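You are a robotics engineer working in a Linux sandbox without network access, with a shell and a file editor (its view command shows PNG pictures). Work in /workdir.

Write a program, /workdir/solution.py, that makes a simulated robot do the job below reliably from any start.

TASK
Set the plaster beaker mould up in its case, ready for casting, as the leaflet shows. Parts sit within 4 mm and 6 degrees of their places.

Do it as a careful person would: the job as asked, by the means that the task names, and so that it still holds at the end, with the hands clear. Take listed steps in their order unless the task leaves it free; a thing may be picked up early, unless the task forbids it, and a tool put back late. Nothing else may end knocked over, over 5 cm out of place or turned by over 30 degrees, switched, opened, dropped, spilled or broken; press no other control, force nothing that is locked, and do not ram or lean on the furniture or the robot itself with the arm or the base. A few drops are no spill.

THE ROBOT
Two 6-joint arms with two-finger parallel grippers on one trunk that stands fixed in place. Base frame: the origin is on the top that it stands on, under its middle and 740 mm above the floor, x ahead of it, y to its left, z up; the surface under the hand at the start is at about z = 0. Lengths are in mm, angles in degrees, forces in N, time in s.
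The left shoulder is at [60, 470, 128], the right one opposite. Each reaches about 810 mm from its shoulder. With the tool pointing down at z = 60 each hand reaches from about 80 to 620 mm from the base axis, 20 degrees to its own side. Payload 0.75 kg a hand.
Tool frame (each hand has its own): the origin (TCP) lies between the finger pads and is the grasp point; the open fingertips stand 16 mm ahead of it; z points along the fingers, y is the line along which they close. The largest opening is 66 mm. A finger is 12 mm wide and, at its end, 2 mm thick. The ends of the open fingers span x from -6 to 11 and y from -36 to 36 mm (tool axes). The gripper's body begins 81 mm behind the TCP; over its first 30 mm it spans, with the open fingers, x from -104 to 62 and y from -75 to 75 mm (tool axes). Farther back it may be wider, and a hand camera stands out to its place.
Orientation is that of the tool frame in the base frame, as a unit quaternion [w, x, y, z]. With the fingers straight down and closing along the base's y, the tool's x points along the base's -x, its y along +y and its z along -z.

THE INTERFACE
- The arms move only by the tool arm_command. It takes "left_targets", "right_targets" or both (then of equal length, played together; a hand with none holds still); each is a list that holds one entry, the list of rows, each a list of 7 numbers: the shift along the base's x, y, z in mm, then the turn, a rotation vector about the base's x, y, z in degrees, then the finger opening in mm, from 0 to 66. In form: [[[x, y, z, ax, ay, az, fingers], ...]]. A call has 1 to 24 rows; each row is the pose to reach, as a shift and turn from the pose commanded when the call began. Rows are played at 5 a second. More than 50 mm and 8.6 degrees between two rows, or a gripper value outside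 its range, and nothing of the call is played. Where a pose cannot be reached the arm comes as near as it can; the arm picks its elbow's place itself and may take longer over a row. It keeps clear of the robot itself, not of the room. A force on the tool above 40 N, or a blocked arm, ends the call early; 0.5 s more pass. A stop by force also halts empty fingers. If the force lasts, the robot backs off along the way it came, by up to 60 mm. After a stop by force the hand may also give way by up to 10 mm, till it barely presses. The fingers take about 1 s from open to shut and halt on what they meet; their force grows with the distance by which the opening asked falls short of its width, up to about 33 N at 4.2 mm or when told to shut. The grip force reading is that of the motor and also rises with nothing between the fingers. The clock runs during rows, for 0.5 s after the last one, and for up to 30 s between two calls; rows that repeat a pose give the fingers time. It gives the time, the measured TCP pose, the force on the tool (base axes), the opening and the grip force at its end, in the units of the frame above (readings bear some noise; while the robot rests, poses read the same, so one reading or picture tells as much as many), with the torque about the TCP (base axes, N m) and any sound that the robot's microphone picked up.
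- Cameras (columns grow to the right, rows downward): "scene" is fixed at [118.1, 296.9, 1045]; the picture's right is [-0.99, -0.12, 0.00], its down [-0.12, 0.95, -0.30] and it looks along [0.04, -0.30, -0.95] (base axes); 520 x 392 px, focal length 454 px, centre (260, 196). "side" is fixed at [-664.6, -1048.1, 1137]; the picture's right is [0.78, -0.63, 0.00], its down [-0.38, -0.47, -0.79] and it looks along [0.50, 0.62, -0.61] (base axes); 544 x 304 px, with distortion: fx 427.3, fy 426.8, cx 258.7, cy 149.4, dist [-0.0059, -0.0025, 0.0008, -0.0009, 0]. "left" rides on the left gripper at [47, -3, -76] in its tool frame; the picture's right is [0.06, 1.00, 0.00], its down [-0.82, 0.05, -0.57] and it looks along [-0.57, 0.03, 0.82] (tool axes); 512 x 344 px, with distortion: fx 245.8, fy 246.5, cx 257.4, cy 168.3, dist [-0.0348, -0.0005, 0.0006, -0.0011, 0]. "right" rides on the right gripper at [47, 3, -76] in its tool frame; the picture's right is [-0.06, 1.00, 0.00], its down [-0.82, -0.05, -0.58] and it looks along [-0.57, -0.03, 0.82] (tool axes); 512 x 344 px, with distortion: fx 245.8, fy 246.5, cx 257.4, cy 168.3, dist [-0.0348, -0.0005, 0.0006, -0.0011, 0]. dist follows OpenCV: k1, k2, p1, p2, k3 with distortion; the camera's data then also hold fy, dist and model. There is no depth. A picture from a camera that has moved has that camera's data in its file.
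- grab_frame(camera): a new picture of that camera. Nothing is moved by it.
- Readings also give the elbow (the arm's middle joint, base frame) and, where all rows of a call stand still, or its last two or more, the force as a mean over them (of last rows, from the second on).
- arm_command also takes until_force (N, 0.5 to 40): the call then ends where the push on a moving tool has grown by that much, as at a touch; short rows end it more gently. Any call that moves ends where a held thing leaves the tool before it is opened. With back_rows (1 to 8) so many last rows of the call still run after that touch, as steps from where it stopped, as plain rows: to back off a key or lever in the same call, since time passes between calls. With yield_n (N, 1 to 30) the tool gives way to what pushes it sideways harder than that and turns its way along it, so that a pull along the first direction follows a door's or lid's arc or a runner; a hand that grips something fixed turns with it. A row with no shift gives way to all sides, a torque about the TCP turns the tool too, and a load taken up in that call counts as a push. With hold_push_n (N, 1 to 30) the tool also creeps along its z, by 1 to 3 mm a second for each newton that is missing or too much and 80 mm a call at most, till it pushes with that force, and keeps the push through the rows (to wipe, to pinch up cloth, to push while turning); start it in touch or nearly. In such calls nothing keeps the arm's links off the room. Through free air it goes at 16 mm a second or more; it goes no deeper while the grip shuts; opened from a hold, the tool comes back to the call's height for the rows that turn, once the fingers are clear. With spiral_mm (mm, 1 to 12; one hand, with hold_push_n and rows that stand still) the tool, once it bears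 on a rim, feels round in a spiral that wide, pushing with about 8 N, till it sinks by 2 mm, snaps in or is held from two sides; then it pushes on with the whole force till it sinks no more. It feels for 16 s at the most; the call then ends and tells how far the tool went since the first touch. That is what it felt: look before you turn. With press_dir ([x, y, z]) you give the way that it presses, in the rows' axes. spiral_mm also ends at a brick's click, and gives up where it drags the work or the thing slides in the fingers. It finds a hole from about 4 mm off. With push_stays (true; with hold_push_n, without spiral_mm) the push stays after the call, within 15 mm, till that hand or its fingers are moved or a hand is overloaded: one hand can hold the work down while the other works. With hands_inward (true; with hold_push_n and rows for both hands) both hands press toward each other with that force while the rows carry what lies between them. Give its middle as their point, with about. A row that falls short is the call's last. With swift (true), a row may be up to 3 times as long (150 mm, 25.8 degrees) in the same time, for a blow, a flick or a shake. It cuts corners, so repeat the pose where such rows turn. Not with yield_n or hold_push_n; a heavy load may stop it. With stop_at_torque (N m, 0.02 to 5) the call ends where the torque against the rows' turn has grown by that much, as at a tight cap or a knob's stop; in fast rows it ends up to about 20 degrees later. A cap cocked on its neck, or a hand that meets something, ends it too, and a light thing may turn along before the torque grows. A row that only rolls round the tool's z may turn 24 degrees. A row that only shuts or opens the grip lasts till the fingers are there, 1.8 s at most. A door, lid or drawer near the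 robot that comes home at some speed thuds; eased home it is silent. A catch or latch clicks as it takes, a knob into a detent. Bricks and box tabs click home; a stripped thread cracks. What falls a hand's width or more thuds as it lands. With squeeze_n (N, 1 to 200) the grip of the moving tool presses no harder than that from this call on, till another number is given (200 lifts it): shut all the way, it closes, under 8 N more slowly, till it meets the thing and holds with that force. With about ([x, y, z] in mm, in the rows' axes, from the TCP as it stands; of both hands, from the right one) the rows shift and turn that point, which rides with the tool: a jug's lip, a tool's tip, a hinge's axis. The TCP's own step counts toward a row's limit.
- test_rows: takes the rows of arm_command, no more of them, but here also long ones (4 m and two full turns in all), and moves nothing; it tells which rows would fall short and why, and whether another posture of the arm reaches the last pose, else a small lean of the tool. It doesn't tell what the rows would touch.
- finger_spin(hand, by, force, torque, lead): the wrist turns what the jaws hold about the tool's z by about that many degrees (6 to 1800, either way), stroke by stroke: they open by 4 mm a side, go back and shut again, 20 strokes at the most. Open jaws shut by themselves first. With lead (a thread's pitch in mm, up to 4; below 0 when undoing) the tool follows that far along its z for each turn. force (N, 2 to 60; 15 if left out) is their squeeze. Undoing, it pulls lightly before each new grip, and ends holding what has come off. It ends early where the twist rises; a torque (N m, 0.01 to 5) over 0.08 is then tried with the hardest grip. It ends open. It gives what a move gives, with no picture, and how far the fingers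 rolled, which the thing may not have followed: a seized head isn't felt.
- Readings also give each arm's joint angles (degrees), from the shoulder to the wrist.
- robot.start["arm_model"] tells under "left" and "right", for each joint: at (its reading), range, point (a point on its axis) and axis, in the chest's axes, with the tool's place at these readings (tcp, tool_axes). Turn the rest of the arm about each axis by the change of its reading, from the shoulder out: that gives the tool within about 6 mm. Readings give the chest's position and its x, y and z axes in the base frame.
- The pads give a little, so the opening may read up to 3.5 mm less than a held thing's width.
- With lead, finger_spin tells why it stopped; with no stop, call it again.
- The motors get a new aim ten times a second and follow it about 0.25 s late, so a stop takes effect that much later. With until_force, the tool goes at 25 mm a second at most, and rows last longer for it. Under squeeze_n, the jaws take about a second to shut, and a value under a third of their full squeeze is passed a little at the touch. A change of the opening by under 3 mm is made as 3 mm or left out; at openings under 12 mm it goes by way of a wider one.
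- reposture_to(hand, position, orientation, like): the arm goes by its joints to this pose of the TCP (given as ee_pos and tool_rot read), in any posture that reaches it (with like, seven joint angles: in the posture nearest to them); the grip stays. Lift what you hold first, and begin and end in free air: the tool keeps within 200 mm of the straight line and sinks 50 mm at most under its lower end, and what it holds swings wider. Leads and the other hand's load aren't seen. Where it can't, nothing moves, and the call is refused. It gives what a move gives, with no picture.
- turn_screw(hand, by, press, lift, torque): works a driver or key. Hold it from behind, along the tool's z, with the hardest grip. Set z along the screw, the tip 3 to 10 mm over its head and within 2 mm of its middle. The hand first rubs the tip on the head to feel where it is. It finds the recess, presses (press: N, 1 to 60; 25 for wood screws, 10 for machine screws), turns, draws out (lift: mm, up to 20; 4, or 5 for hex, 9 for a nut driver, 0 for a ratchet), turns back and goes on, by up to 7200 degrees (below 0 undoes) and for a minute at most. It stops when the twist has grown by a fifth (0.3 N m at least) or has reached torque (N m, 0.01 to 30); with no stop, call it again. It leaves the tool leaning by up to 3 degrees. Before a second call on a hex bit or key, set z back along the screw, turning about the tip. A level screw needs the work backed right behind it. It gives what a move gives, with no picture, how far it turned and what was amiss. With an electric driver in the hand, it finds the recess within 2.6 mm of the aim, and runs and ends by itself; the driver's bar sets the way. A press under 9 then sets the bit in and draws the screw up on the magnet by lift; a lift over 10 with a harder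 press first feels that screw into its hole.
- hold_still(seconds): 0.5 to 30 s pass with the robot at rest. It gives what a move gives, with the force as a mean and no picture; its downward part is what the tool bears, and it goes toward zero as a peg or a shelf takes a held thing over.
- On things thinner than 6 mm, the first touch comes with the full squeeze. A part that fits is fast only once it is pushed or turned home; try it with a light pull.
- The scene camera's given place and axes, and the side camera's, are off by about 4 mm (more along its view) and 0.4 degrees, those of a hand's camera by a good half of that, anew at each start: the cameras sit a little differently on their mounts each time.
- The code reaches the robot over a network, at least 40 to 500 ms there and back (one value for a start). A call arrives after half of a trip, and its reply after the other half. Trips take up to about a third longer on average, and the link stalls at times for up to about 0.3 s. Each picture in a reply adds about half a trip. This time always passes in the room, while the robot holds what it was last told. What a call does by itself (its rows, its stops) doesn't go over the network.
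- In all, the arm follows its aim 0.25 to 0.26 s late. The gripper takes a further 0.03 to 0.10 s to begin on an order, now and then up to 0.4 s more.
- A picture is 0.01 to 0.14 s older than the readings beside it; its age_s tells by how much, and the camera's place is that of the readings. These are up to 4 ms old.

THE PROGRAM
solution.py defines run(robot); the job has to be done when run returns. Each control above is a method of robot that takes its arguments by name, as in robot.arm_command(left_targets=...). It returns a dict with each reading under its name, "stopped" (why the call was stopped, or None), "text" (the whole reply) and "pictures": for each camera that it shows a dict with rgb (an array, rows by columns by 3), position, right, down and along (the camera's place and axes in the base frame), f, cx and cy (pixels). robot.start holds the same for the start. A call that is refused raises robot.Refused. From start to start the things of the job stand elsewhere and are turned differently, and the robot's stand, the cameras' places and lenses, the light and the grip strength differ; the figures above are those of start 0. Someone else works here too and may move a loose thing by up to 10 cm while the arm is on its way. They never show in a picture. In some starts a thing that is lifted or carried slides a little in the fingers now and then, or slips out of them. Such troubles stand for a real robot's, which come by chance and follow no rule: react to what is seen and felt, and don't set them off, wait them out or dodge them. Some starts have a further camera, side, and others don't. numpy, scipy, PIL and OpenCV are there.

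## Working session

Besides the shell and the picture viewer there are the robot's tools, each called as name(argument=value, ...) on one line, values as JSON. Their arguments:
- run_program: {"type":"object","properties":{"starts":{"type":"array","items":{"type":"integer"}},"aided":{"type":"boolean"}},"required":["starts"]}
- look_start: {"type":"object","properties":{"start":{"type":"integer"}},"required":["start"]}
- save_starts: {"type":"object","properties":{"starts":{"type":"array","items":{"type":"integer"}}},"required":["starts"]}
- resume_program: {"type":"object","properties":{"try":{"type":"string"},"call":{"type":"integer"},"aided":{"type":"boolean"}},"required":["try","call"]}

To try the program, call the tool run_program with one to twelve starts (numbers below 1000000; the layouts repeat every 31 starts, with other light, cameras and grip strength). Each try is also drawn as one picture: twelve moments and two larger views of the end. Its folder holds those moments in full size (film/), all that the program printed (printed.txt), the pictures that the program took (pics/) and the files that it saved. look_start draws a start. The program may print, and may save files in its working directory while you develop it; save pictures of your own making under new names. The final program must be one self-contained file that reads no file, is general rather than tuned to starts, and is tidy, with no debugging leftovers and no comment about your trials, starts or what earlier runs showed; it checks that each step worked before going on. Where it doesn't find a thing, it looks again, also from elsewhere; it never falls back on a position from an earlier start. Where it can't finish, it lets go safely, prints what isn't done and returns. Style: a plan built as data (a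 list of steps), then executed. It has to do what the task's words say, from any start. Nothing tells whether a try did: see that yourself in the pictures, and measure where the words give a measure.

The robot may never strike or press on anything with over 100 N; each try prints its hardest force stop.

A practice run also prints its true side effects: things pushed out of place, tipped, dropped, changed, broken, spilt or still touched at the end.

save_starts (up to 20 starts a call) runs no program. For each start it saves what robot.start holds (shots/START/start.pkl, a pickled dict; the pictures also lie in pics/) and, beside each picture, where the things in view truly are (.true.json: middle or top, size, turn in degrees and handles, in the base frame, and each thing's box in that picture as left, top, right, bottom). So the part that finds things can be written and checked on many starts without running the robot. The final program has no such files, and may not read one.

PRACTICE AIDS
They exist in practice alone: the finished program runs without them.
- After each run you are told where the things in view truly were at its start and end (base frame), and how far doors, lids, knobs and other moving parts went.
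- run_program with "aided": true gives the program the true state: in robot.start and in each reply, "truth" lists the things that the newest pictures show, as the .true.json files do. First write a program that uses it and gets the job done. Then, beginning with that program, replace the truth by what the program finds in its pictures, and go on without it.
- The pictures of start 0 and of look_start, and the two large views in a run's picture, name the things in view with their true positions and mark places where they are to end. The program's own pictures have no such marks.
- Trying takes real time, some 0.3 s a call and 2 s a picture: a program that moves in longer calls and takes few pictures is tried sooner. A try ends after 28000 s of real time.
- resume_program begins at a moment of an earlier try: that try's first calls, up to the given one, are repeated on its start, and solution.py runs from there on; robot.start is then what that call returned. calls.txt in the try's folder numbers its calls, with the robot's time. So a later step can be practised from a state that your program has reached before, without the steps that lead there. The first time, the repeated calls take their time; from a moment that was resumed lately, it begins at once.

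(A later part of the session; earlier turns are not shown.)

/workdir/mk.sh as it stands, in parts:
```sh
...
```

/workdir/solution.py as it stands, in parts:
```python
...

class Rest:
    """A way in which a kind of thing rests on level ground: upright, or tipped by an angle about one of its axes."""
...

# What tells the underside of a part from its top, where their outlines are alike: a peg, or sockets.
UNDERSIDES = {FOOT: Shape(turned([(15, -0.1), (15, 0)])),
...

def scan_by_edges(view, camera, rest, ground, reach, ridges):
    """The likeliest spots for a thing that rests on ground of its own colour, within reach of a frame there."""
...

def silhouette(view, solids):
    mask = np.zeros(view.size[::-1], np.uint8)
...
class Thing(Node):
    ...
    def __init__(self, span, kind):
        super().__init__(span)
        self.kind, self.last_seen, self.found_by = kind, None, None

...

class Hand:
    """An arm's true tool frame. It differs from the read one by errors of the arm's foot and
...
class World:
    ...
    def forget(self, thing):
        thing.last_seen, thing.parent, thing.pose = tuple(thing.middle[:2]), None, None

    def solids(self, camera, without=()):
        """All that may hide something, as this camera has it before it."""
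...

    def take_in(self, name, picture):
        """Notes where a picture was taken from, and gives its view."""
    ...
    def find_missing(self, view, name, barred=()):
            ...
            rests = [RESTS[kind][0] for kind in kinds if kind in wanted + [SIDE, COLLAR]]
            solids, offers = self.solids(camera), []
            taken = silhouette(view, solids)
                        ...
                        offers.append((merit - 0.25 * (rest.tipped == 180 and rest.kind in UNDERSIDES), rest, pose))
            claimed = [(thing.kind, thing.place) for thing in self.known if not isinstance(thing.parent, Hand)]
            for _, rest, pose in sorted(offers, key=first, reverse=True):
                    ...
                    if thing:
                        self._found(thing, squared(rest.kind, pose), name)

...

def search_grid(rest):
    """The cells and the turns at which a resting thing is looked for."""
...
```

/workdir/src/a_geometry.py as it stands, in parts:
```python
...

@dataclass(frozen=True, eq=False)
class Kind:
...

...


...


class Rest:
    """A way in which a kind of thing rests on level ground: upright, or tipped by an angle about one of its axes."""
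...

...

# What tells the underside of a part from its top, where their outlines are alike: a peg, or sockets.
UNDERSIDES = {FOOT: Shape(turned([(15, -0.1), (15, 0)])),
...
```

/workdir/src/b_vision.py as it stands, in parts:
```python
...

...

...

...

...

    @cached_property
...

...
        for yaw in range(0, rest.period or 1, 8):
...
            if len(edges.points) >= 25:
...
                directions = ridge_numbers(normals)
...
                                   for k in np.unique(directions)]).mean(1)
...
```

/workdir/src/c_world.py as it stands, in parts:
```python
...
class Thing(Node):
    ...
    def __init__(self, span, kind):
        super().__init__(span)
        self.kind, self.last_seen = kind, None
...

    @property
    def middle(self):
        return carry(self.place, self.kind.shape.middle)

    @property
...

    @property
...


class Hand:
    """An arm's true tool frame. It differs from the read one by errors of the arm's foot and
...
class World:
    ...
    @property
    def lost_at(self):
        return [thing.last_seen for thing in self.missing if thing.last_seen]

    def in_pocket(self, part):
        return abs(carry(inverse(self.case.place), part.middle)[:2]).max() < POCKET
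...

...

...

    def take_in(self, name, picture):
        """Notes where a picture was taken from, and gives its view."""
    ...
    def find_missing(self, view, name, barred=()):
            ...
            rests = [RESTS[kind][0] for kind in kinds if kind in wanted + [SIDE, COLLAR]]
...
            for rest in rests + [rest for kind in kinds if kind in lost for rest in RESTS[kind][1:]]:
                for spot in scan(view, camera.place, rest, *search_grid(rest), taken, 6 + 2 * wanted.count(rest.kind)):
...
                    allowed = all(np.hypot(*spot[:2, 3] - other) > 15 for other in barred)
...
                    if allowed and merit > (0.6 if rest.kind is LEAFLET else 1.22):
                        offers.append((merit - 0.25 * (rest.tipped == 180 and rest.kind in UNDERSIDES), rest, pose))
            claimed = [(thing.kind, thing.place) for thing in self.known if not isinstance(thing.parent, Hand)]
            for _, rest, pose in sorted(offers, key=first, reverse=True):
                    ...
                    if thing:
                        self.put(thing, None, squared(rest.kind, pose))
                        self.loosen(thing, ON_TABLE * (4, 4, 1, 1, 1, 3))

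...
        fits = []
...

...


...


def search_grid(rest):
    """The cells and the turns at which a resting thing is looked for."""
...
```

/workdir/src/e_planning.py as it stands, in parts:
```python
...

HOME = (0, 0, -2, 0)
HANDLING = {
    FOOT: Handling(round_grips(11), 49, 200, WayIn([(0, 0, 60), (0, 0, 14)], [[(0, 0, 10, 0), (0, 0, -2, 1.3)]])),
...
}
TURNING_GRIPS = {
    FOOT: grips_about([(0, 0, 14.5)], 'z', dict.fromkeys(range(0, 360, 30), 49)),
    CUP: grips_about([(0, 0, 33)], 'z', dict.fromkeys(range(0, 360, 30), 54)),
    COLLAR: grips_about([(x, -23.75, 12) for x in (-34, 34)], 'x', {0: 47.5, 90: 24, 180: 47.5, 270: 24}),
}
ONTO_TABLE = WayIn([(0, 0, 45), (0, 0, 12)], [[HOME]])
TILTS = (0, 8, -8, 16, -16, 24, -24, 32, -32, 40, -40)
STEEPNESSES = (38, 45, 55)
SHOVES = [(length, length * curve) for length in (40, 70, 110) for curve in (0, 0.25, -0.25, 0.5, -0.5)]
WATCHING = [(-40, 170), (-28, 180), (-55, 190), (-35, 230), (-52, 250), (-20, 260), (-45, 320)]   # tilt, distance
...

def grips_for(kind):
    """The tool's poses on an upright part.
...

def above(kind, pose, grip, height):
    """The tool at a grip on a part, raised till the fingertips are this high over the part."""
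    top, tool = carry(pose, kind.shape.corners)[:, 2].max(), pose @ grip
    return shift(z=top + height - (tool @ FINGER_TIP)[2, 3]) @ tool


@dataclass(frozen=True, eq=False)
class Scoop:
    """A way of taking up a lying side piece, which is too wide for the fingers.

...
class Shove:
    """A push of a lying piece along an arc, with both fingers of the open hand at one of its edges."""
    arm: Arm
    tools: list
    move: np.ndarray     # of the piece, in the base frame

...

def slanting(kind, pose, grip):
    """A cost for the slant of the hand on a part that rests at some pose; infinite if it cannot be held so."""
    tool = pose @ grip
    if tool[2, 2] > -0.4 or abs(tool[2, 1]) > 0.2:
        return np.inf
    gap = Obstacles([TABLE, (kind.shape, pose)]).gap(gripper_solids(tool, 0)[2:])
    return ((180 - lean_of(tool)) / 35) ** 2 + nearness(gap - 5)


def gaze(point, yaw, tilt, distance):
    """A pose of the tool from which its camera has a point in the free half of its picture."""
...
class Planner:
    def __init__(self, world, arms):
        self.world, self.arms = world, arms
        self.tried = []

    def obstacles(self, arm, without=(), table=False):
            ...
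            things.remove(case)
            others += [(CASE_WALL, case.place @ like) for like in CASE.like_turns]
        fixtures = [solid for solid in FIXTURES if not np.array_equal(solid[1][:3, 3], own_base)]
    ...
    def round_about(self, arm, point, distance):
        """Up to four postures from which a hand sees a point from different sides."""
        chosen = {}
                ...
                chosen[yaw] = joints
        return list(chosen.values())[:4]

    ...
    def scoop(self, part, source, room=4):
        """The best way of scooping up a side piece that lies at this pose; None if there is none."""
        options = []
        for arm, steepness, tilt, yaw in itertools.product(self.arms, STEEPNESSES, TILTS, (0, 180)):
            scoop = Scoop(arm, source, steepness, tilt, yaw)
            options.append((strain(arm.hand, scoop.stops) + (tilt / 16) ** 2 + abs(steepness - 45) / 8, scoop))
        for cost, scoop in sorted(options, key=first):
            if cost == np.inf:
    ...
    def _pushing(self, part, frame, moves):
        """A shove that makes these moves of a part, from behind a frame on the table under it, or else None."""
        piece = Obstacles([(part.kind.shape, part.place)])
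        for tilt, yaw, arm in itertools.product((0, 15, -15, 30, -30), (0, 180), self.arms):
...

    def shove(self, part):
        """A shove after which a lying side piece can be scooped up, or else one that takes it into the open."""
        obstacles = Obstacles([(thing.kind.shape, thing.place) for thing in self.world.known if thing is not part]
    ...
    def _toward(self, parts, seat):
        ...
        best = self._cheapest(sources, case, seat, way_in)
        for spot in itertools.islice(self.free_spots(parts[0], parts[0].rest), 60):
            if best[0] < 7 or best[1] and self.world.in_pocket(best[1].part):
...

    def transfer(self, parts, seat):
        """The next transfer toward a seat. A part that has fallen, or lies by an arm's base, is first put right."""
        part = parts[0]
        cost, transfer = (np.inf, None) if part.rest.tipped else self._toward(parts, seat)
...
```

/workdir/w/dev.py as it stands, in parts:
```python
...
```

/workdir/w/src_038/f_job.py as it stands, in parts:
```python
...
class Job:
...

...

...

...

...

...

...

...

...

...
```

View /workdir/w/a.png

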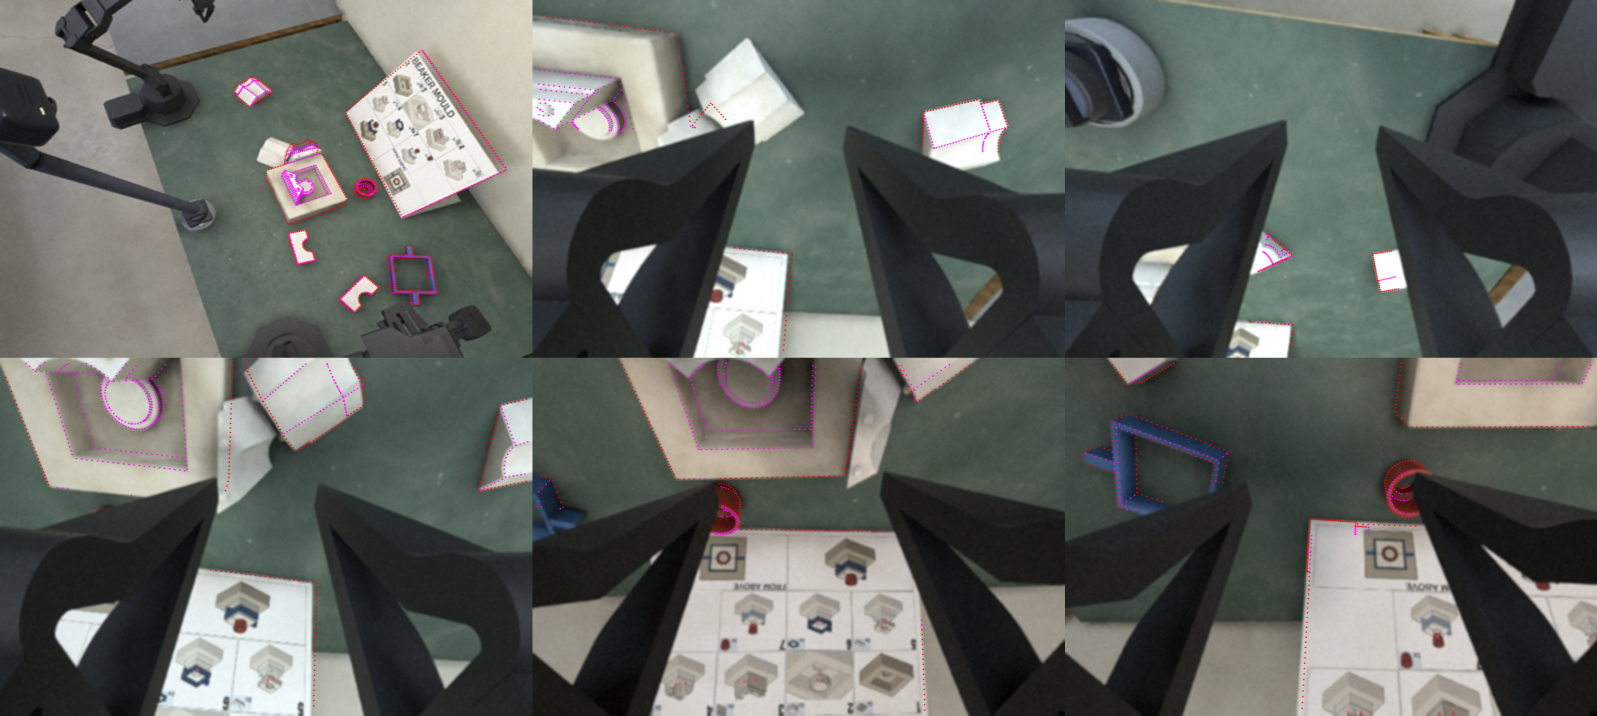

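```bash
cd /workdir && cmp solution.py w/final_038.py; diff -rq src w/src_038; python - <<'E'
import sys; sys.path.insert(0,'w')
from ed import *
# ---- geometry
sub(A,'''# What tells the underside''','''LEANS = {kind: [Rest(kind, axis, angle) for axis in axes for angle in (-70, -45, -20, 20, 45, 70)[first_angle:]]
         for kind, axes, first_angle in ((SIDE, 'x', 0), (COLLAR, 'xy', 0), (BAND, 'xy', 3), (CUP, 'x', 3),
                                         (FOOT, 'x', 3))}

# What tells the underside''')
between(A,'LEANS = {','# What tells','''# The ways in which it may lean on something else.
LEANS = {kind: [Rest(kind, axis, sign * angle) for axis in axes for sign in signs for angle in (18, 36, 54, 72)]
         for kind, axes, signs in [(SIDE, 'x', (1, -1)), (COLLAR, 'xy', (1, -1)), (BAND, 'xy', [1]),
                                   (CUP, 'x', [1]), (FOOT, 'x', [1])]}

''')
# ---- vision
between(B,'def scan_by_edges','def silhouette','''class Sighting:
    """A view with its camera's pose and the known solids before it, for finding things that rest among them."""

    def __init__(self, view, camera, solids):
        self.view, self.eye, self.solids = view, inverse(camera), solids

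    def edges(self, kind, pose, solids=()):
        seen = self.eye @ pose
        return Edges.of_shape(self.view, kind, seen, Blockers([*solids, (kind.shape, seen)]))

    def shown(self, kind, pose):
        """The share of a thing that would be in the picture and not hidden."""
        points = carry(self.eye @ pose, kind.shape.skin)
        return (self.view.shows(self.view.project(points)) & ~Blockers(self.solids).hide(points)).mean()

    @cached_property
    def strange_ridges(self):
        """The view's edge strengths, widened, with the edges of the known solids damped."""
        strange, blockers = np.ones(self.view.size[::-1], np.float32), Blockers(self.solids)
        for shape, pose in self.solids:
            edges = Edges.of_shape(self.view, replace(CASE, shape=shape), pose, blockers)
            for x, y in edges.project(pose)[0].round().astype(int).tolist():
                cv2.circle(strange, (x, y), 4, 0.3, -1)
        return [blur(cv2.dilate(ridge * strange, None), 2) for ridge in self.view.ridges()]

    def scan_by_edges(self, rest, ground, reach):
        """The likeliest poses, with their scores, of a thing that rests within reach of a frame on some ground."""
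        view, cells = self.view, np.mgrid[-reach:reach:3, -reach:reach:3].reshape(2, -1).T
        moves, found = (ring(cells, 0) @ (self.eye @ ground)[:3, :3].T).astype(np.float32)[:, None], []
        for yaw in range(0, rest.period or 1, 8):
            pose = ground @ turn('z', yaw) @ rest.pose
            edges = self.edges(rest.kind, pose)
            if len(edges.points) >= 25:
                normals = edges.project(self.eye @ pose)[1][::3]
                directions = ridge_numbers(normals)
                pixels = view.project(moves + carry(self.eye @ pose, edges.points[::3]).astype(np.float32))
                score = np.hstack([read_at(self.strange_ridges[k], pixels[:, directions == k])
                                   for k in np.unique(directions)]).mean(1)
                score += 0.3 * read_at(view.paint[rest.kind.paint], pixels - 3 * normals).mean(1)
                found.append((score.max(), ground @ standing(*cells[score.argmax()], yaw) @ rest.pose))
        return sorted(found, key=first)[-3:]

    def fit(self, kind, pose, leaning=False):
        """Refines the pose of a thing on its ground; gives the merit of the fit and that pose."""
        freedom, level = np.eye(6)[:, [0, 1, 3, 4, 5] if leaning else [0, 1, 5]], bottom_of(kind, pose)
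        for reaches in [(9, 7, 5)] * int((self.eye @ pose)[2, 3] < 500) + [(6, 4, 3), (3, 2, 2)]:
            edges = self.edges(kind, pose, self.solids)
            if len(edges.points) < 10:
                return 0.0, pose
            for reach in reaches:
                matrix, vector = edges.equations(self.eye @ pose, reach)
                pivot = shift(*carry(pose, kind.shape.middle))
                free = adjoint(inverse(pose) @ pivot) @ freedom
                step = np.linalg.solve(free.T @ matrix @ free + 0.05 * freedom.T @ freedom, free.T @ vector)
                pose = pivot @ from_twist(freedom @ step) @ inverse(pivot) @ pose
                pose = shift(z=level - bottom_of(kind, pose)) @ pose
        (pixels, normals), match = edges.project(self.eye @ pose), edges.match(self.eye @ pose)
        outside = (pixels + 2.5 * normals)[edges.outer]
        beyond = read_at(self.view.paint[kind.paint], outside).mean() if len(outside) else 0
        return match.seen * (match.sharp + 0.5 * match.filled - 0.3 * beyond), pose


''')
sub(A,'''class Rest:''','''def bottom_of(kind, pose):
    return carry(pose, kind.shape.corners)[:, 2].min()


def top_of(kind, pose):
    return carry(pose, kind.shape.corners)[:, 2].max()


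class Rest:''')
# ---- world
between(C,'''        self.kind, self.last_seen, self.found_by''','class Hand:','''        self.kind, self.last_seen = kind, None
        self.losses = 0      # since it was last held or seen from several sides

    @property
    def middle(self):
        return carry(self.place, self.kind.shape.middle)

    @property
    def upright(self):
        return lean_of(self.place) < 7

    @property
    def doubtful(self):
        return self.losses > int(self.upright)


''')
sub(C,'''        thing.last_seen, thing.parent, thing.pose = tuple(thing.middle[:2]), None, None
''','''        thing.last_seen, thing.parent, thing.pose = tuple(thing.middle[:2]), None, None
        thing.losses += 1
''')
sub(C,'''    def take_in(self''','''    def suspect_spot(self, overviews, part):
        """Where the last of some views from above has gained most of a lost part's colour, and by no known part."""
        camera, view = self.cameras['scene'], overviews[-1]
        glows = [overview.glow[part.kind.paint] for overview in overviews]
        taken = cv2.dilate(np.uint8(silhouette(view, self.solids(camera, [self.case]))), None, iterations=2)
        gained = blur(ramp(glows[-1] - np.min(glows, 0), 0.12, 0.4) * (1 - taken), 8)
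        cells = search_grid(RESTS[part.kind][0])[0]
        pixels = view.project(carry(inverse(camera.place), ring(cells, 30)))
        nearby = np.exp(-np.linalg.norm(cells - part.last_seen, axis=1) / 400)
        return cells[((read_at(gained, pixels[:, None])[:, 0] + 0.05) * nearby).argmax()]

    def sighting(self, view, name):
        return Sighting(view, self.cameras[name].place, self.solids(self.cameras[name]))

    def take_in(self''')
between(C,'''            solids, offers = self.solids(camera), []''','''            claimed = [''','''            sighting, offers = self.sighting(view, name), []
            taken = silhouette(view, sighting.solids)
            for rest in rests + [rest for kind in kinds if kind in lost for rest in RESTS[kind][1:]]:
                for spot in scan(view, camera.place, rest, *search_grid(rest), taken, 6 + 2 * wanted.count(rest.kind)):
                    merit, pose = sighting.fit(rest.kind, spot @ rest.pose)
                    allowed = all(np.hypot(*spot[:2, 3] - other) > 15 for other in barred)
                    allowed &= rest.kind not in lost or sighting.shown(rest.kind, pose) > 0.4
                    if allowed and merit > (0.6 if rest.kind is LEAFLET else 1.22):
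                        offers.append((merit - 0.25 * (rest.tipped == 180 and rest.kind in UNDERSIDES), rest, pose))
''')
between(C,'''                        self._found(thing, squared''','def search_grid','''                        self.put(thing, None, squared(rest.kind, pose))
                        self.loosen(thing, ON_TABLE * (4, 4, 1, 1, 1, 3))

    def _guesses(self, sighting, kind, point):
        """The poses near a point that fit a close view best, each with the doubt about its lean, in degrees."""
        grounds, case = [(shift(*point), 60)], self.case.place
        if abs(carry(inverse(case), (*point, 0))).max() < 130:
            grounds += [(case @ shift(z=RIM), 90), (case @ shift(z=FLOOR), 42)]
        scanned = [(score - 0.03 * (rest in LEANS[kind]), rest, pose) for rest in RESTS[kind] + LEANS[kind]
                   for ground in grounds for score, pose in sighting.scan_by_edges(rest, *ground)]
        fits = []
        for _, rest, start in sorted(scanned, key=first)[-20:]:
            for leaning in {True, rest in LEANS[kind]}:
                merit, pose = sighting.fit(kind, start, leaning)
                fits.append((merit * (sighting.shown(kind, pose) > 0.3) - 0.08 * leaning, pose, leaning))
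        return [fit[1:] for fit in sorted(fits, key=first)[-5:]]

    def find_closely(self, sightings, part, point):
        """Searches views from several sides of a point for a lost part, which may lean or lie on the case."""
        kind, offers = part.kind, []
        for pose, leaning in (guess for sighting in sightings for guess in self._guesses(sighting, kind, point)):
            shares = np.array([sighting.shown(kind, pose) for sighting in sightings])
            if (shares > 0.25).sum() >= 2:
                fits = [sighting.fit(kind, pose) for sighting in sightings]
                merits = [merit - 0.03 * max(farthest(kind, pose, fitted) - 4, 0) for merit, fitted in fits]
                offers.append((np.average(merits, weights=shares) - 0.05 * leaning - lean_of(pose) / 3000, pose, leaning))
        self.offers = sorted(offers, key=first)[::-1]
        merit, pose, leaning = max(offers, key=first, default=(0, None, False))
        if merit > 0.85:
            self.put(part, None, pose)
            self.loosen(part, (3, 3, 1.5, 3, 3, 3) if leaning else ON_TABLE * (4, 4, 1, 1, 1, 3))
            part.losses = 0


def farthest(kind, pose, other_pose):
    """How far any corner of a thing moves between two poses."""
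    return np.linalg.norm(carry(pose, kind.shape.corners) - carry(other_pose, kind.shape.corners), axis=1).max()


''')
E
cat > w/t62.py <<'E'
exec(open('/workdir/w/lib.py').read())
def fresh():
    J=loadsnap('runs/039_start108/snap062.pkl'); W=J.world
    W.put(W.things[4],W.case,W.case.place@PLAN[0].seat)
    m=[t for t in W.missing if t.kind is SIDE]; W.put(m[0],W.case,W.case.place@PLAN[1].seat); m[1].last_seen=(365,70)
    return J,W,m[1]
fs=sorted(glob.glob('runs/039_start108/pics/*.png'))[-10:-2]; ims=[]
for group,which in ((fs[:4],0),(fs[4:],0),(fs[:4],1),(fs[4:],2)):
    J,W,t=fresh(); S=[]; pt=(364,86)
    if which==1: t=min([x for x in W.known if x.kind is SIDE],key=lambda x:np.hypot(*(x.middle[:2]-(305,120)))); pt=t.middle[:2]+(20,10); W.forget(t)
    if which==2: W.put(t,None,found); t=W.things[9]; W.forget(t)
    for f in group:
        name=f.split('_')[-1][:-4]; v=W.take_in(name,loadpic(f)); W.track(v,name); S.append(W.sighting(v,name))
    t0=time.time(); W.find_closely(S,t,pt); print('%.0fs'%(time.time()-t0),t.pose is not None)
    if which==0: found=t.pose
    seen=[]
    for m,p,l in W.offers:
        if all(farthest(t.kind,p,q)>12 for q in seen) and len(seen)<3: seen.append(p); print('   %.2f'%m,carry(p,t.kind.shape.middle),'%.0f %.0f'%(lean_of(p),yaw_of(p)),l)
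E
python w/t62.py
```

```text
45s True
   1.28 [366.   67.4  48.4] 18 -3 True
   1.07 [359.1  -2.8  76. ] 93 -93 False
   0.97 [357.5  -5.3  57.9] 77 177 True
47s True
   1.40 [366.2  67.6  48.6] 18 -3 True
   1.04 [365.8  56.1  45.4] 0 -3 False
   1.02 [364.4  60.2  49.6] 11 -2 True
16s True
   1.38 [306.6 120.7  16.8] 90 40 False
   1.26 [365.9  67.   48.5] 18 -3 True
   1.02 [301.9 125.6  16.8] 90 -140 False
88s True
   1.15 [359.3  19.3  74. ] 0 177 False
   1.10 [353.8  20.3  74. ] 180 -3 False
   1.05 [358.   18.6  81.8] 9 178 True
```

```bash
cd /workdir && python - <<'E'
import sys; sys.path.insert(0,'w')
from ed import *
between(B,'''    def strange_ridges(self):''','''    def scan_by_edges''','''    def strange(self):
        """A map that is 0 along the edges of the known solids, and 1 elsewhere."""
        strange, blockers = np.ones(self.view.size[::-1], np.float32), Blockers(self.solids)
        for shape, pose in self.solids:
            edges = Edges.of_shape(self.view, replace(CASE, shape=shape), pose, blockers)
            for x, y in edges.project(pose)[0].round().astype(int).tolist():
                cv2.circle(strange, (x, y), 5, 0, -1)
        return strange

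    @cached_property
    def strange_ridges(self):
        return [blur(cv2.dilate(ridge * (0.3 + 0.7 * self.strange), None), 2) for ridge in self.view.ridges()]

    def evidence(self, kind, pose):
        """How well those edges of a thing match that no known solid explains."""
        edges = self.edges(kind, pose, self.solids)
        own = read_at(self.strange, edges.project(self.eye @ pose)[0]) > 0.5 if len(edges.points) else []
        edges = Edges(self.view, kind.paint, edges.points[own], edges.tangents[own], edges.outer[own])
        return edges.match(self.eye @ pose)

''')
between(C,'''                merits = [merit - 0.03''','''        self.offers =''','''                merits = [merit - 0.03 * max(farthest(kind, pose, fitted) - 4, 0) for merit, fitted in fits]
                matches = [sighting.evidence(kind, fit[1]) for sighting, fit in zip(sightings, fits)]
                evidence = sum(match.sharp * match.samples for match in matches) / (20 + sum(match.samples for match in matches))
                offers.append((np.average(merits, weights=shares) + evidence - 0.08 * leaning - lean_of(pose) / 3000, pose, leaning, evidence))
''')
sub(C,'merit, pose, leaning = max(offers, key=first, default=(0, None, False))','merit, pose, leaning, _ = max(offers, key=first, default=(0, None, False, 0))')
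sub('w/t62.py','for m,p,l in','for m,p,l,e in'); sub('w/t62.py',"'   %.2f'%m","'   %.2f %.2f'%(m,e)")
E
python w/t62.py & grep -n "NOTE\|STEP" runs/037_start100/log.txt | cut -c1-120 | head; ls runs/037_start100/*.pkl; ls runs/037_start100/pics/*.png | xargs -n1 basename | tr '\n' ' '; wait
```

```text
30: 31  250 STEP aside
41: 41  281 NOTE on case 1.2s (array([352.6,  -7.0,  75.0]), 0.0)
98:105  442 STEP the foot piece into the recess
110:115  474 NOTE on case 1.3s (array([326.3, -63.7,  41.0]), 0.0)
runs/037_start100/rec.pkl
runs/037_start100/snap031.pkl
runs/037_start100/snap105.pkl
070_scene.png 071_scene.png 072_left.png 073_right.png 079_scene.png 083_left.png 087_left.png 091_left.png 095_left.png 102_right.png 105_right.png 107_right.png 110_right.png 113_scene.png 116_left.png 120_scene.png 123_left.png 127_left.png 134_right.png 136_right.png 141_right.png 149_right.png 150_left.png 152_right.png 153_left.png 157_right.png 158_left.png 161_right.png 162_left.png 168_right.png 169_left.png 172_right.png 173_left.png 179_right.png 180_left.png 183_right.png 184_left.png 187_right.png 188_left.png 196_scene.png 199_right.png 202_scene.png 205_left.png 208_left.png 215_left.png 217_left.png 226_left.png 231_left.png 232_right.png 234_left.png 235_right.png 238_left.png 239_right.png 241_left.png 242_right.png 245_left.png 246_right.png 55s True
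   1.99 0.74 [366.2  67.3  48.7] 18 -3 True
   1.66 0.51 [357.7  -2.9  43.6] 92 177 True
   1.44 0.37 [359.1  -2.8  76. ] 93 -93 False
59s True
   2.07 0.71 [366.2  67.6  48.6] 18 -3 True
   1.59 0.56 [365.6  55.4  45.4] 0 -3 False
   1.52 0.53 [364.4  60.2  49.6] 11 -2 True
22s True
   2.14 0.76 [306.6 120.7  16.8] 90 40 False
   1.98 0.75 [365.9  67.   48.5] 18 -3 True
   1.53 0.52 [301.7 125.7  16.8] 90 -140 False
104s True
   1.37 0.25 [357.6   5.1  74. ] 0 177 False
   1.35 0.19 [359.3  19.3  74. ] 0 177 False
   1.31 0.21 [353.8  20.3  74. ] 180 -3 False
```

```bash
cd /workdir && python - <<'E'
import sys; sys.path.insert(0,'w')
from ed import *
sub(C,'''        scanned = [(score - 0.03 * (rest in LEANS[kind]), rest, pose) for rest in RESTS[kind] + LEANS[kind]
                   for ground in grounds for score, pose in sighting.scan_by_edges(rest, *ground)]
        fits = []
''','''        walls, fits = Obstacles(self.case_walls), []
        scanned = [(score - 0.03 * (rest in LEANS[kind]), rest, pose) for rest in RESTS[kind] + LEANS[kind]
                   for ground in grounds for score, pose in sighting.scan_by_edges(rest, *ground)
                   if walls.gap([(kind.shape, pose)]) > -10]
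''')
sub(C,'''    def in_pocket(self''','''    @property
    def case_walls(self):
        return [(CASE_WALL, self.case.place @ like) for like in CASE.like_turns]

    def in_pocket(self''')
# ---- planning
sub(P,"others += [(CASE_WALL, case.place @ like) for like in CASE.like_turns]","others += self.world.case_walls")
sub(P,'''180: 47.5, 270: 24}),
''','''180: 47.5, 270: 24}),
    SIDE: [(shift(z=rise) @ grip, HANDLING[SIDE].width) for rise in (0, 8, 16) for grip in grips_for(SIDE)],
    BAND: [(grip, HANDLING[BAND].width) for grip in grips_for(BAND)],
''')
s=open(P).read(); i=s.index('def grips_for(kind)'); j=s.index('def above('); g=s[i:j]; s=s[:i]+s[j:]; s=s.replace('TURNING_GRIPS = {','\n\n'+g+'TURNING_GRIPS = {'); open(P,'w').write(s)
between(P,'def above(','@dataclass','''def above(kind, pose, grip, height):
    """The tool at a grip on a part, drawn up along its pads till the fingertips are this high over the part."""
    tool = pose @ grip
    up = (0, 0, 1) - tool[2, 1] * tool[:3, 1]
    top = (carry(pose, kind.shape.corners) - (tool @ FINGER_TIP)[:3, 3]) @ unit(up)
    return shift(*unit(up) * (top.max() + height)) @ tool


''')
between(P,'def slanting(','def gaze','''def slanting(kind, pose, grip):
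    """A cost for the slant of the hand on a part that rests at some pose; infinite if it cannot be held so."""
    tool = pose @ grip
    if tool[2, 2] > -0.4 or abs(tool[2, 1]) > (0.2 if settled(kind, pose) else 0.9):
        return np.inf
    gap = Obstacles([TABLE, (kind.shape, pose)]).gap(gripper_solids(tool, 0)[2:])
    return ((180 - lean_of(tool)) / 35) ** 2 + 4 * tool[2, 1] ** 2 + nearness(gap - 5)


''')
sub(A,'''# What tells the underside''','''
def settled(kind, pose):
    """Whether a thing would stay so on level ground, with nothing to lean on."""
    return any((pose @ like)[2, :3] @ rest.pose[2, :3] > 0.993 for rest in RESTS[kind] for like in kind.like_turns)


# What tells the underside''')
sub(P,"self.tried = []","self.tried, self.scooped = [], []")
sub(P,'''            options.append((strain(arm.hand, scoop.stops) + (tilt / 16) ** 2 + abs(steepness - 45) / 8, scoop))
''','''            cost = (tilt / 16) ** 2 + abs(steepness - 45) / 8 + 2 * self.scooped.count((part, arm, steepness))
            options.append((cost + strain(arm.hand, scoop.stops), scoop))
''')
sub(P,"self.free_spots(parts[0], parts[0].rest)","self.free_spots(parts[0], RESTS[parts[0].kind][0])")
between(P,'    def transfer(self',None,'''    def transfer(self, parts, seat):
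        """The next transfer toward a seat, or None. A fallen part, or one by an arm's base, is first put right."""
        part = parts[0]
        cost, transfer = self._toward(parts, seat) if part.upright else (np.inf, None)
        if not transfer or cost > 8 and from_shoulders(part.middle)[0] < 200 and part.kind not in (SIDE, BAND):
            transfer = self._turning(part) or transfer
        return transfer


''')
# shoves for all kinds
sub(P,'''"""A push of a lying piece along an arc, with both fingers of the open hand at one of its edges."""
    arm: Arm
''','''"""A push of a part along an arc, with both fingers of the open hand at one of its edges."""
    arm: Arm
    opening: float
''')
sub(P,"# of the piece, in the base frame","# of the part, in the base frame")
between(P,"        piece = Obstacles([(part.kind.shape, part.place)])","    def shove(self",'''        piece, opening = Obstacles([(part.kind.shape, part.place)]), WIDEST if part.kind in (SIDE, BAND) else 20
        for tilt, yaw, arm in itertools.product((0, 15, -15, 30, -30), (0, 180), self.arms):
            tool = frame @ standing(-110, 0, yaw, 8) @ DOWN @ turn('y', tilt) @ inverse(FINGER_TIP)
            for _ in range(3):
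                tool = shift(*frame[:3, 0] * piece.gap(gripper_solids(tool, opening)[:2])) @ tool
            start, obstacles = shift(*-9 * frame[:3, 0]) @ tool, self.obstacles(arm, [part])
            tools = [shift(z=top_of(part.kind, part.place) + 20) @ start, start]
            tools += [move @ tool for move in moves] + [moves[-1] @ start]
            if strain(arm.hand, tools) < 5 and all(
                    obstacles.gap(self.body(arm, arm.hand.joints_for(tool), opening)) > 4 for tool in tools):
                return Shove(arm, opening, tools, moves[-1])

''')
sub(P,'''"""A shove after which a lying side piece can be scooped up, or else one that takes it into the open."""''','''"""A shove after which a lying side piece can be scooped up, or else one that takes a part into the open."""''')
sub(P,'''        """The best way of scooping up a side piece that lies at this pose; None if there is none."""
        options = []
''','''        """The best way of scooping up a side piece that lies at this pose; None if there is none."""
        if part.kind is not SIDE or abs(source[2, 1]) < 0.9 or bottom_of(SIDE, source) > 10:
            return None
        options = []
''')
sub(P,"SHOVES = [","HOPS = [(min(0.75 * row - 18, 6), 2 * np.sin(45 * row * RADIAN) - 0.5) for row in range(1, 36)]   # ahead, rise\nSHOVES = [")
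# ---- job
between(J,"    def survey(self):","    def calibrate(self):",'''    def survey(self):
        """Finds everything: from above, and with the hands' cameras what is hidden there or in doubt."""
        world = self.world
        self.overviews.append(self.inspect('scene', barred=[part.last_seen for part in world.lost]))
        for part in world.lost:
            self.look_closely(part, world.suspect_spot(self.overviews, part))
        likeliest = sorted(SEARCH_POINTS, key=lambda point: -world.unexplained(self.overviews[-1], point))
        for x, y in [part.last_seen for part in world.lost] + likeliest if world.missing else ():
            arm = self.arms[0 if y > 0 else 1]
            if self.reach(arm, [joints for _, joints in self.planner.viewpoints(arm, (x, y, 30), 200)]):
                self.inspect(arm.side)
                self.travel(arm, PARKED[arm.side])
            if not world.missing:
                break
        if world.missing:
            self.inspect('scene')
        for part in world.lost:
            if not self.look_closely(part, world.case.middle[:2]):
                self.look_closely(part, part.last_seen)
        if world.missing:
            raise Setback('not found: ' + ', '.join(thing.kind.name for thing in world.missing))

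    def look_closely(self, part, point):
        """Looks for a lost part round a point, from several sides; tells whether it was found."""
        for arm in self.arms[::1 if point[1] > 0 else -1]:
            sightings = []
            for joints in self.planner.round_about(arm, (*point, 40), 190):
                if self.reach(arm, [joints]):
                    view = self.snap(arm.side)
                    self.world.track(view, arm.side)
                    sightings.append(self.world.sighting(view, arm.side))
            self.world.find_closely(sightings, part, point)
            self.withdraw()
            if part.pose is not None:
                return True
        return False

''')
sub(J,"for joints in self.round_the_case(arm):","for joints in self.planner.round_about(arm, carry(self.world.case.place, (0, 0, RIM)), 170):")
sub(P,"return list(chosen.values())[:4]","return sorted(list(chosen.values())[:4], key=itemgetter(5))")
sub(P,'sees a point from different sides."""','''sees a point from different sides, in the order of its wrist's roll."""''')
sub(C,'''    def lost_at(self):
        return [thing.last_seen for thing in self.missing if thing.last_seen]''','''    def lost(self):
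        return [thing for thing in self.missing if thing.last_seen]''')
sub(J,"self.seated, self.watcher = {}, None","self.seated, self.overviews, self.watcher = {}, [], None")
sub(J,'''        arm.opening = opening_for(transfer.width)
''','''        self.planner.tried.append(transfer)
        arm.opening = opening_for(transfer.width)
''')
sub(J,'''        arm.load, arm.width = part, transfer.width
''','''        arm.load, arm.width, part.losses = part, transfer.width, 0
''')
between(J,"    def scoop_up(self","        steep = max",'''    def scoop_up(self, part, scoop):
        """The fingertip feels for the table, and goes under the piece in low hops, as it would stick if it pressed."""
        arm = scoop.arm
        self.planner.scooped.append((part, arm, scoop.steepness))
        arm.opening = WIDEST
        self.travel(arm, arm.hand.joints_for(scoop.stops[0]))
        self.check_free(arm, part)
        scoop = replace(scoop, source=part.place)
        _, before, _, around = scoop.stops
        for _ in range(2):
            arm.slide([shift(z=-4) @ before], pace=8, learn=False)
        felt = -arm.miss(before, FINGER_TIP[:3, 3])[2]
        arm.sweep([shift(z=felt + rise) @ scoop.tool(ahead=ahead) for ahead, rise in HOPS])
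''')
between(J,"    def stand_up(self","    def lower(self",'''    def push(self, part, shove):
        arm = shove.arm
        arm.opening = shove.opening
        self.travel(arm, arm.hand.joints_for(shove.tools[0]))
        arm.slide(shove.tools[1:2], learn=False)
        arm.sweep(shove.tools[1:])
        self.world.put(part, None, shove.move @ part.place)
        self.withdraw()
        self.world.forget(part)

    def work_free(self, parts):
        """Of some parts that no hand can grip, scoops one up and stands it on the table, or shoves one into the open."""
        for part in parts:
            if scoop := self.planner.scoop(part, part.place):
                self.scoop_up(part, scoop)
                return self.place(self.planner.way_down(scoop.arm))
        for part in parts:
            if shove := bottom_of(part.kind, part.place) < 10 and self.planner.shove(part):
                return self.push(part, shove)
        raise Setback(f'no hand can get at the {parts[0].kind.name}')

''')
sub(J,"carry(part.place, part.kind.shape.corners)[:, 2].max()","top_of(part.kind, part.place)")
sub(J,"[part for part in parts if not part.rest.tipped]","[part for part in parts if part.upright]")
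between(J,"            if parts[0].rest.tipped and parts[0].found_by","                self.pick(transfer)",'''            if doubted := next((part for part in self.world.known if part.doubtful), None):
                self.world.forget(doubted)
                self.look_closely(doubted, doubted.last_seen)
            elif transfer := self.planner.transfer(parts, step.seat):
''')
sub(J,'''                    return
        raise Setback(f'the {step.kind.name} does not stay''','''                    return
            else:
                self.work_free(parts)
        raise Setback(f'the {step.kind.name} does not stay''')
sub(J,"= 10, 6","= 10, 8")
sub(P,'''        if not transfer or cost > 8 and from_shoulders(part.middle)[0] < 200 and part.kind not in (SIDE, BAND):
            transfer = self._turning(part) or transfer
        return transfer
''','''        if cost > 8 and from_shoulders(part.middle)[0] < 200 and part.kind not in (SIDE, BAND):
            transfer = self._turning(part) or transfer
        return transfer or next(filter(None, map(self._turning, parts)), None)
''')
sub(C,"if merit > 0.85:","if merit > 1.55:")
E
cat > w/t63.py <<'E'
exec(open('/workdir/w/lib.py').read())
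d='runs/037_start100/pics/'
for group in ('083 087 091 095','102 105 107 110'):
    J=loadsnap('runs/037_start100/snap031.pkl'); W=J.world; t=W.things[4]; S=[]
    for n in group.split():
        f=glob.glob(d+n+'*.png')[0]; name=f.split('_')[-1][:-4]; v=W.take_in(name,loadpic(f)); W.track(v,name); S.append(W.sighting(v,name))
    t0=time.time(); W.find_closely(S,t,W.case.middle[:2]); print('%.0fs'%(time.time()-t0),t.pose is not None)
    seen=[]
    for m,p,l,e in W.offers:
        if all(np.linalg.norm(p[:3,3]-q[:3,3])>12 for q in seen) and len(seen)<3: seen.append(p); print('   %.2f %.2f'%(m,e),carry(p,t.kind.shape.middle),'%.0f %.0f'%(lean_of(p),yaw_of(p)),l)
W.forget(t); t.last_seen=(430,130)
for s in SHOULDERS: W.hands[s].joints=PARKED[s].copy()
print(W.suspect_spot([View(loadpic(f)) for f in sorted(glob.glob('runs/036_start100/pics/*scene.png'))[1:4]],t))
E
python w/t63.py & python w/t62.py | head -4; wait
```

```text
Traceback (most recent call last):
  File "/workdir/w/t62.py", line 1, in <module>
    exec(open('/workdir/w/lib.py').read())
    ~~~~^^^^^^^^^^^^^^^^^^^^^^^^^^^^^^^^^^
  File "<string>", line 3, in <module>
  File "/workdir/src/e_planning.py", line 65, in <module>
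    SIDE: [(shift(z=rise) @ grip, HANDLING[SIDE].width) for rise in (0, 8, 16) for grip in grips_for(SIDE)],
                                                                                           ~~~~~~~~~^^^^^^
  File "/workdir/src/e_planning.py", line 55, in grips_for
    for tilt, (x, y, z, yaw) in itertools.product(TILTS, HANDLING[kind].grips):
                                                  ^^^^^
NameError: name 'TILTS' is not defined
Traceback (most recent call last):
  File "/workdir/w/t63.py", line 1, in <module>
    exec(open('/workdir/w/lib.py').read())
    ~~~~^^^^^^^^^^^^^^^^^^^^^^^^^^^^^^^^^^
  File "<string>", line 3, in <module>
  File "/workdir/src/e_planning.py", line 65, in <module>
    SIDE: [(shift(z=rise) @ grip, HANDLING[SIDE].width) for rise in (0, 8, 16) for grip in grips_for(SIDE)],
                                                                                           ~~~~~~~~~^^^^^^
  File "/workdir/src/e_planning.py", line 55, in grips_for
    for tilt, (x, y, z, yaw) in itertools.product(TILTS, HANDLING[kind].grips):
                                                  ^^^^^
NameError: name 'TILTS' is not defined
```

```bash
cd /workdir && python - <<'E'
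import sys; sys.path.insert(0,'w')
from ed import *
sub(P,"TILTS = (0, 8, -8, 16, -16, 24, -24, 32, -32, 40, -40)\n","")
sub(P,"HOME = (0, 0, -2, 0)\n","TILTS = (0, 8, -8, 16, -16, 24, -24, 32, -32, 40, -40)\nHOME = (0, 0, -2, 0)\n")
# dev hooks
s=open(V).read().replace('p.rest.tipped',"'%.0f'%lean_of(p.place)")
s=s.replace("_wrap(Planner,'transfer',lambda P,t,*a:_L(","_wrap(Planner,'transfer',lambda P,t,*a:t and _L(")
s=s[:s.index("_wrap(_Job,'look_closely'")]+'''def _fc(W,r,S,p,pt):
    seen=[]; o=[]
    for m,q,l,e in getattr(W,'offers',[]):
        if all(np.linalg.norm(q[:3,3]-x[:3,3])>12 for x in seen) and len(seen)<2: seen.append(q); o.append('%.2f/%.2f %s %.0f %.0f %d'%(m,e,carry(q,p.kind.shape.middle).round().astype(int),lean_of(q),yaw_of(q),l))
    _L('NOTE closely %.0fs'%_D['dt'],p.kind.name[:4],len(S),np.round(pt).astype(int),p.pose is not None,o,'TRUE',[(t['centre'],t['tilt'],t['yaw']) for t in _truthlist() if _K[t['name']] is p.kind and np.hypot(*np.subtract(t['centre'][:2],pt))<130])
_wrap(World,'find_closely',_fc)
'''
open(V,'w').write(s)
E
python w/t63.py & python w/t62.py | head -4; wait
cat > w/e22.py <<'E'

# stress test: lets go of the load early on the way, now and then
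_rng=np.random.default_rng(); _drops=dict(n=0,armed=False); _GIVEUP=1; SETBACKS_A_STEP=7
def _arm(J,r,t): _drops['armed']=_rng.random()<0.5 and _drops['n']<7
_wrap(_Job,'pick',_arm)
_play=Arm.play
def _dplay(A,commands,**o):
    if not(_drops['armed'] and A.load and len(commands)>14): return _play(A,commands,**o)
    _drops['armed']=False; _drops['n']+=1; r=int(_rng.choice([4,5,5,6,6,7,8,11])); real=A.robot
    class R:
        def arm_command(s,**kw):
            rows=kw[A.side+'_targets'][0][:r+4]
            for row in rows[r:]: row[6]=min(66.,A.hand.opening+9)
            A.opening=rows[-1][6]; A.robot=real; real.arm_command(**{A.side+'_targets':[rows]}); reply=real.hold_still(seconds=1.5); real.grab_frame(camera='scene')
            _L('NOTE DROP',A.load.kind.name,r,reply[A.side+'_ee_pos'],[(t['name'][:4],t['centre'],t['tilt']) for t in _truthlist() if t['name']!='leaflet' and t['tilt']>3])
            _drops['gone']=True
            return dict(reply,stopped='dropped')
    A.robot=R(); return _play(A,commands,**o)
Arm.play=_dplay
_grip=Arm.gripping.fget
Arm.gripping=property(lambda A:not _drops.pop('gone',False) and _grip(A))
E
./mk.sh w/e22.py
```

```text
30s True
   2.15 0.82 [353.3  -7.2  75. ] 0 -88 False
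   1.69 0.61 [355.7  -7.4  75. ] 180 -88 False
   1.27 0.37 [354.7 -10.4  87.4] 71 -155 True
29s True
   1.98 0.69 [352.9  -6.8  75. ] 0 -84 False
   1.75 0.53 [353.8  -5.4  75. ] 180 -86 False
   1.49 0.45 [351.9  -7.1  81.9] 40 -110 True
[359 -10]
54s True
   1.99 0.74 [366.2  67.3  48.7] 18 -3 True
   1.46 0.40 [350.8  -2.4  76. ] 93 87 False
   1.44 0.37 [359.1  -2.8  76. ] 93 -93 False
2363 solution.py
```

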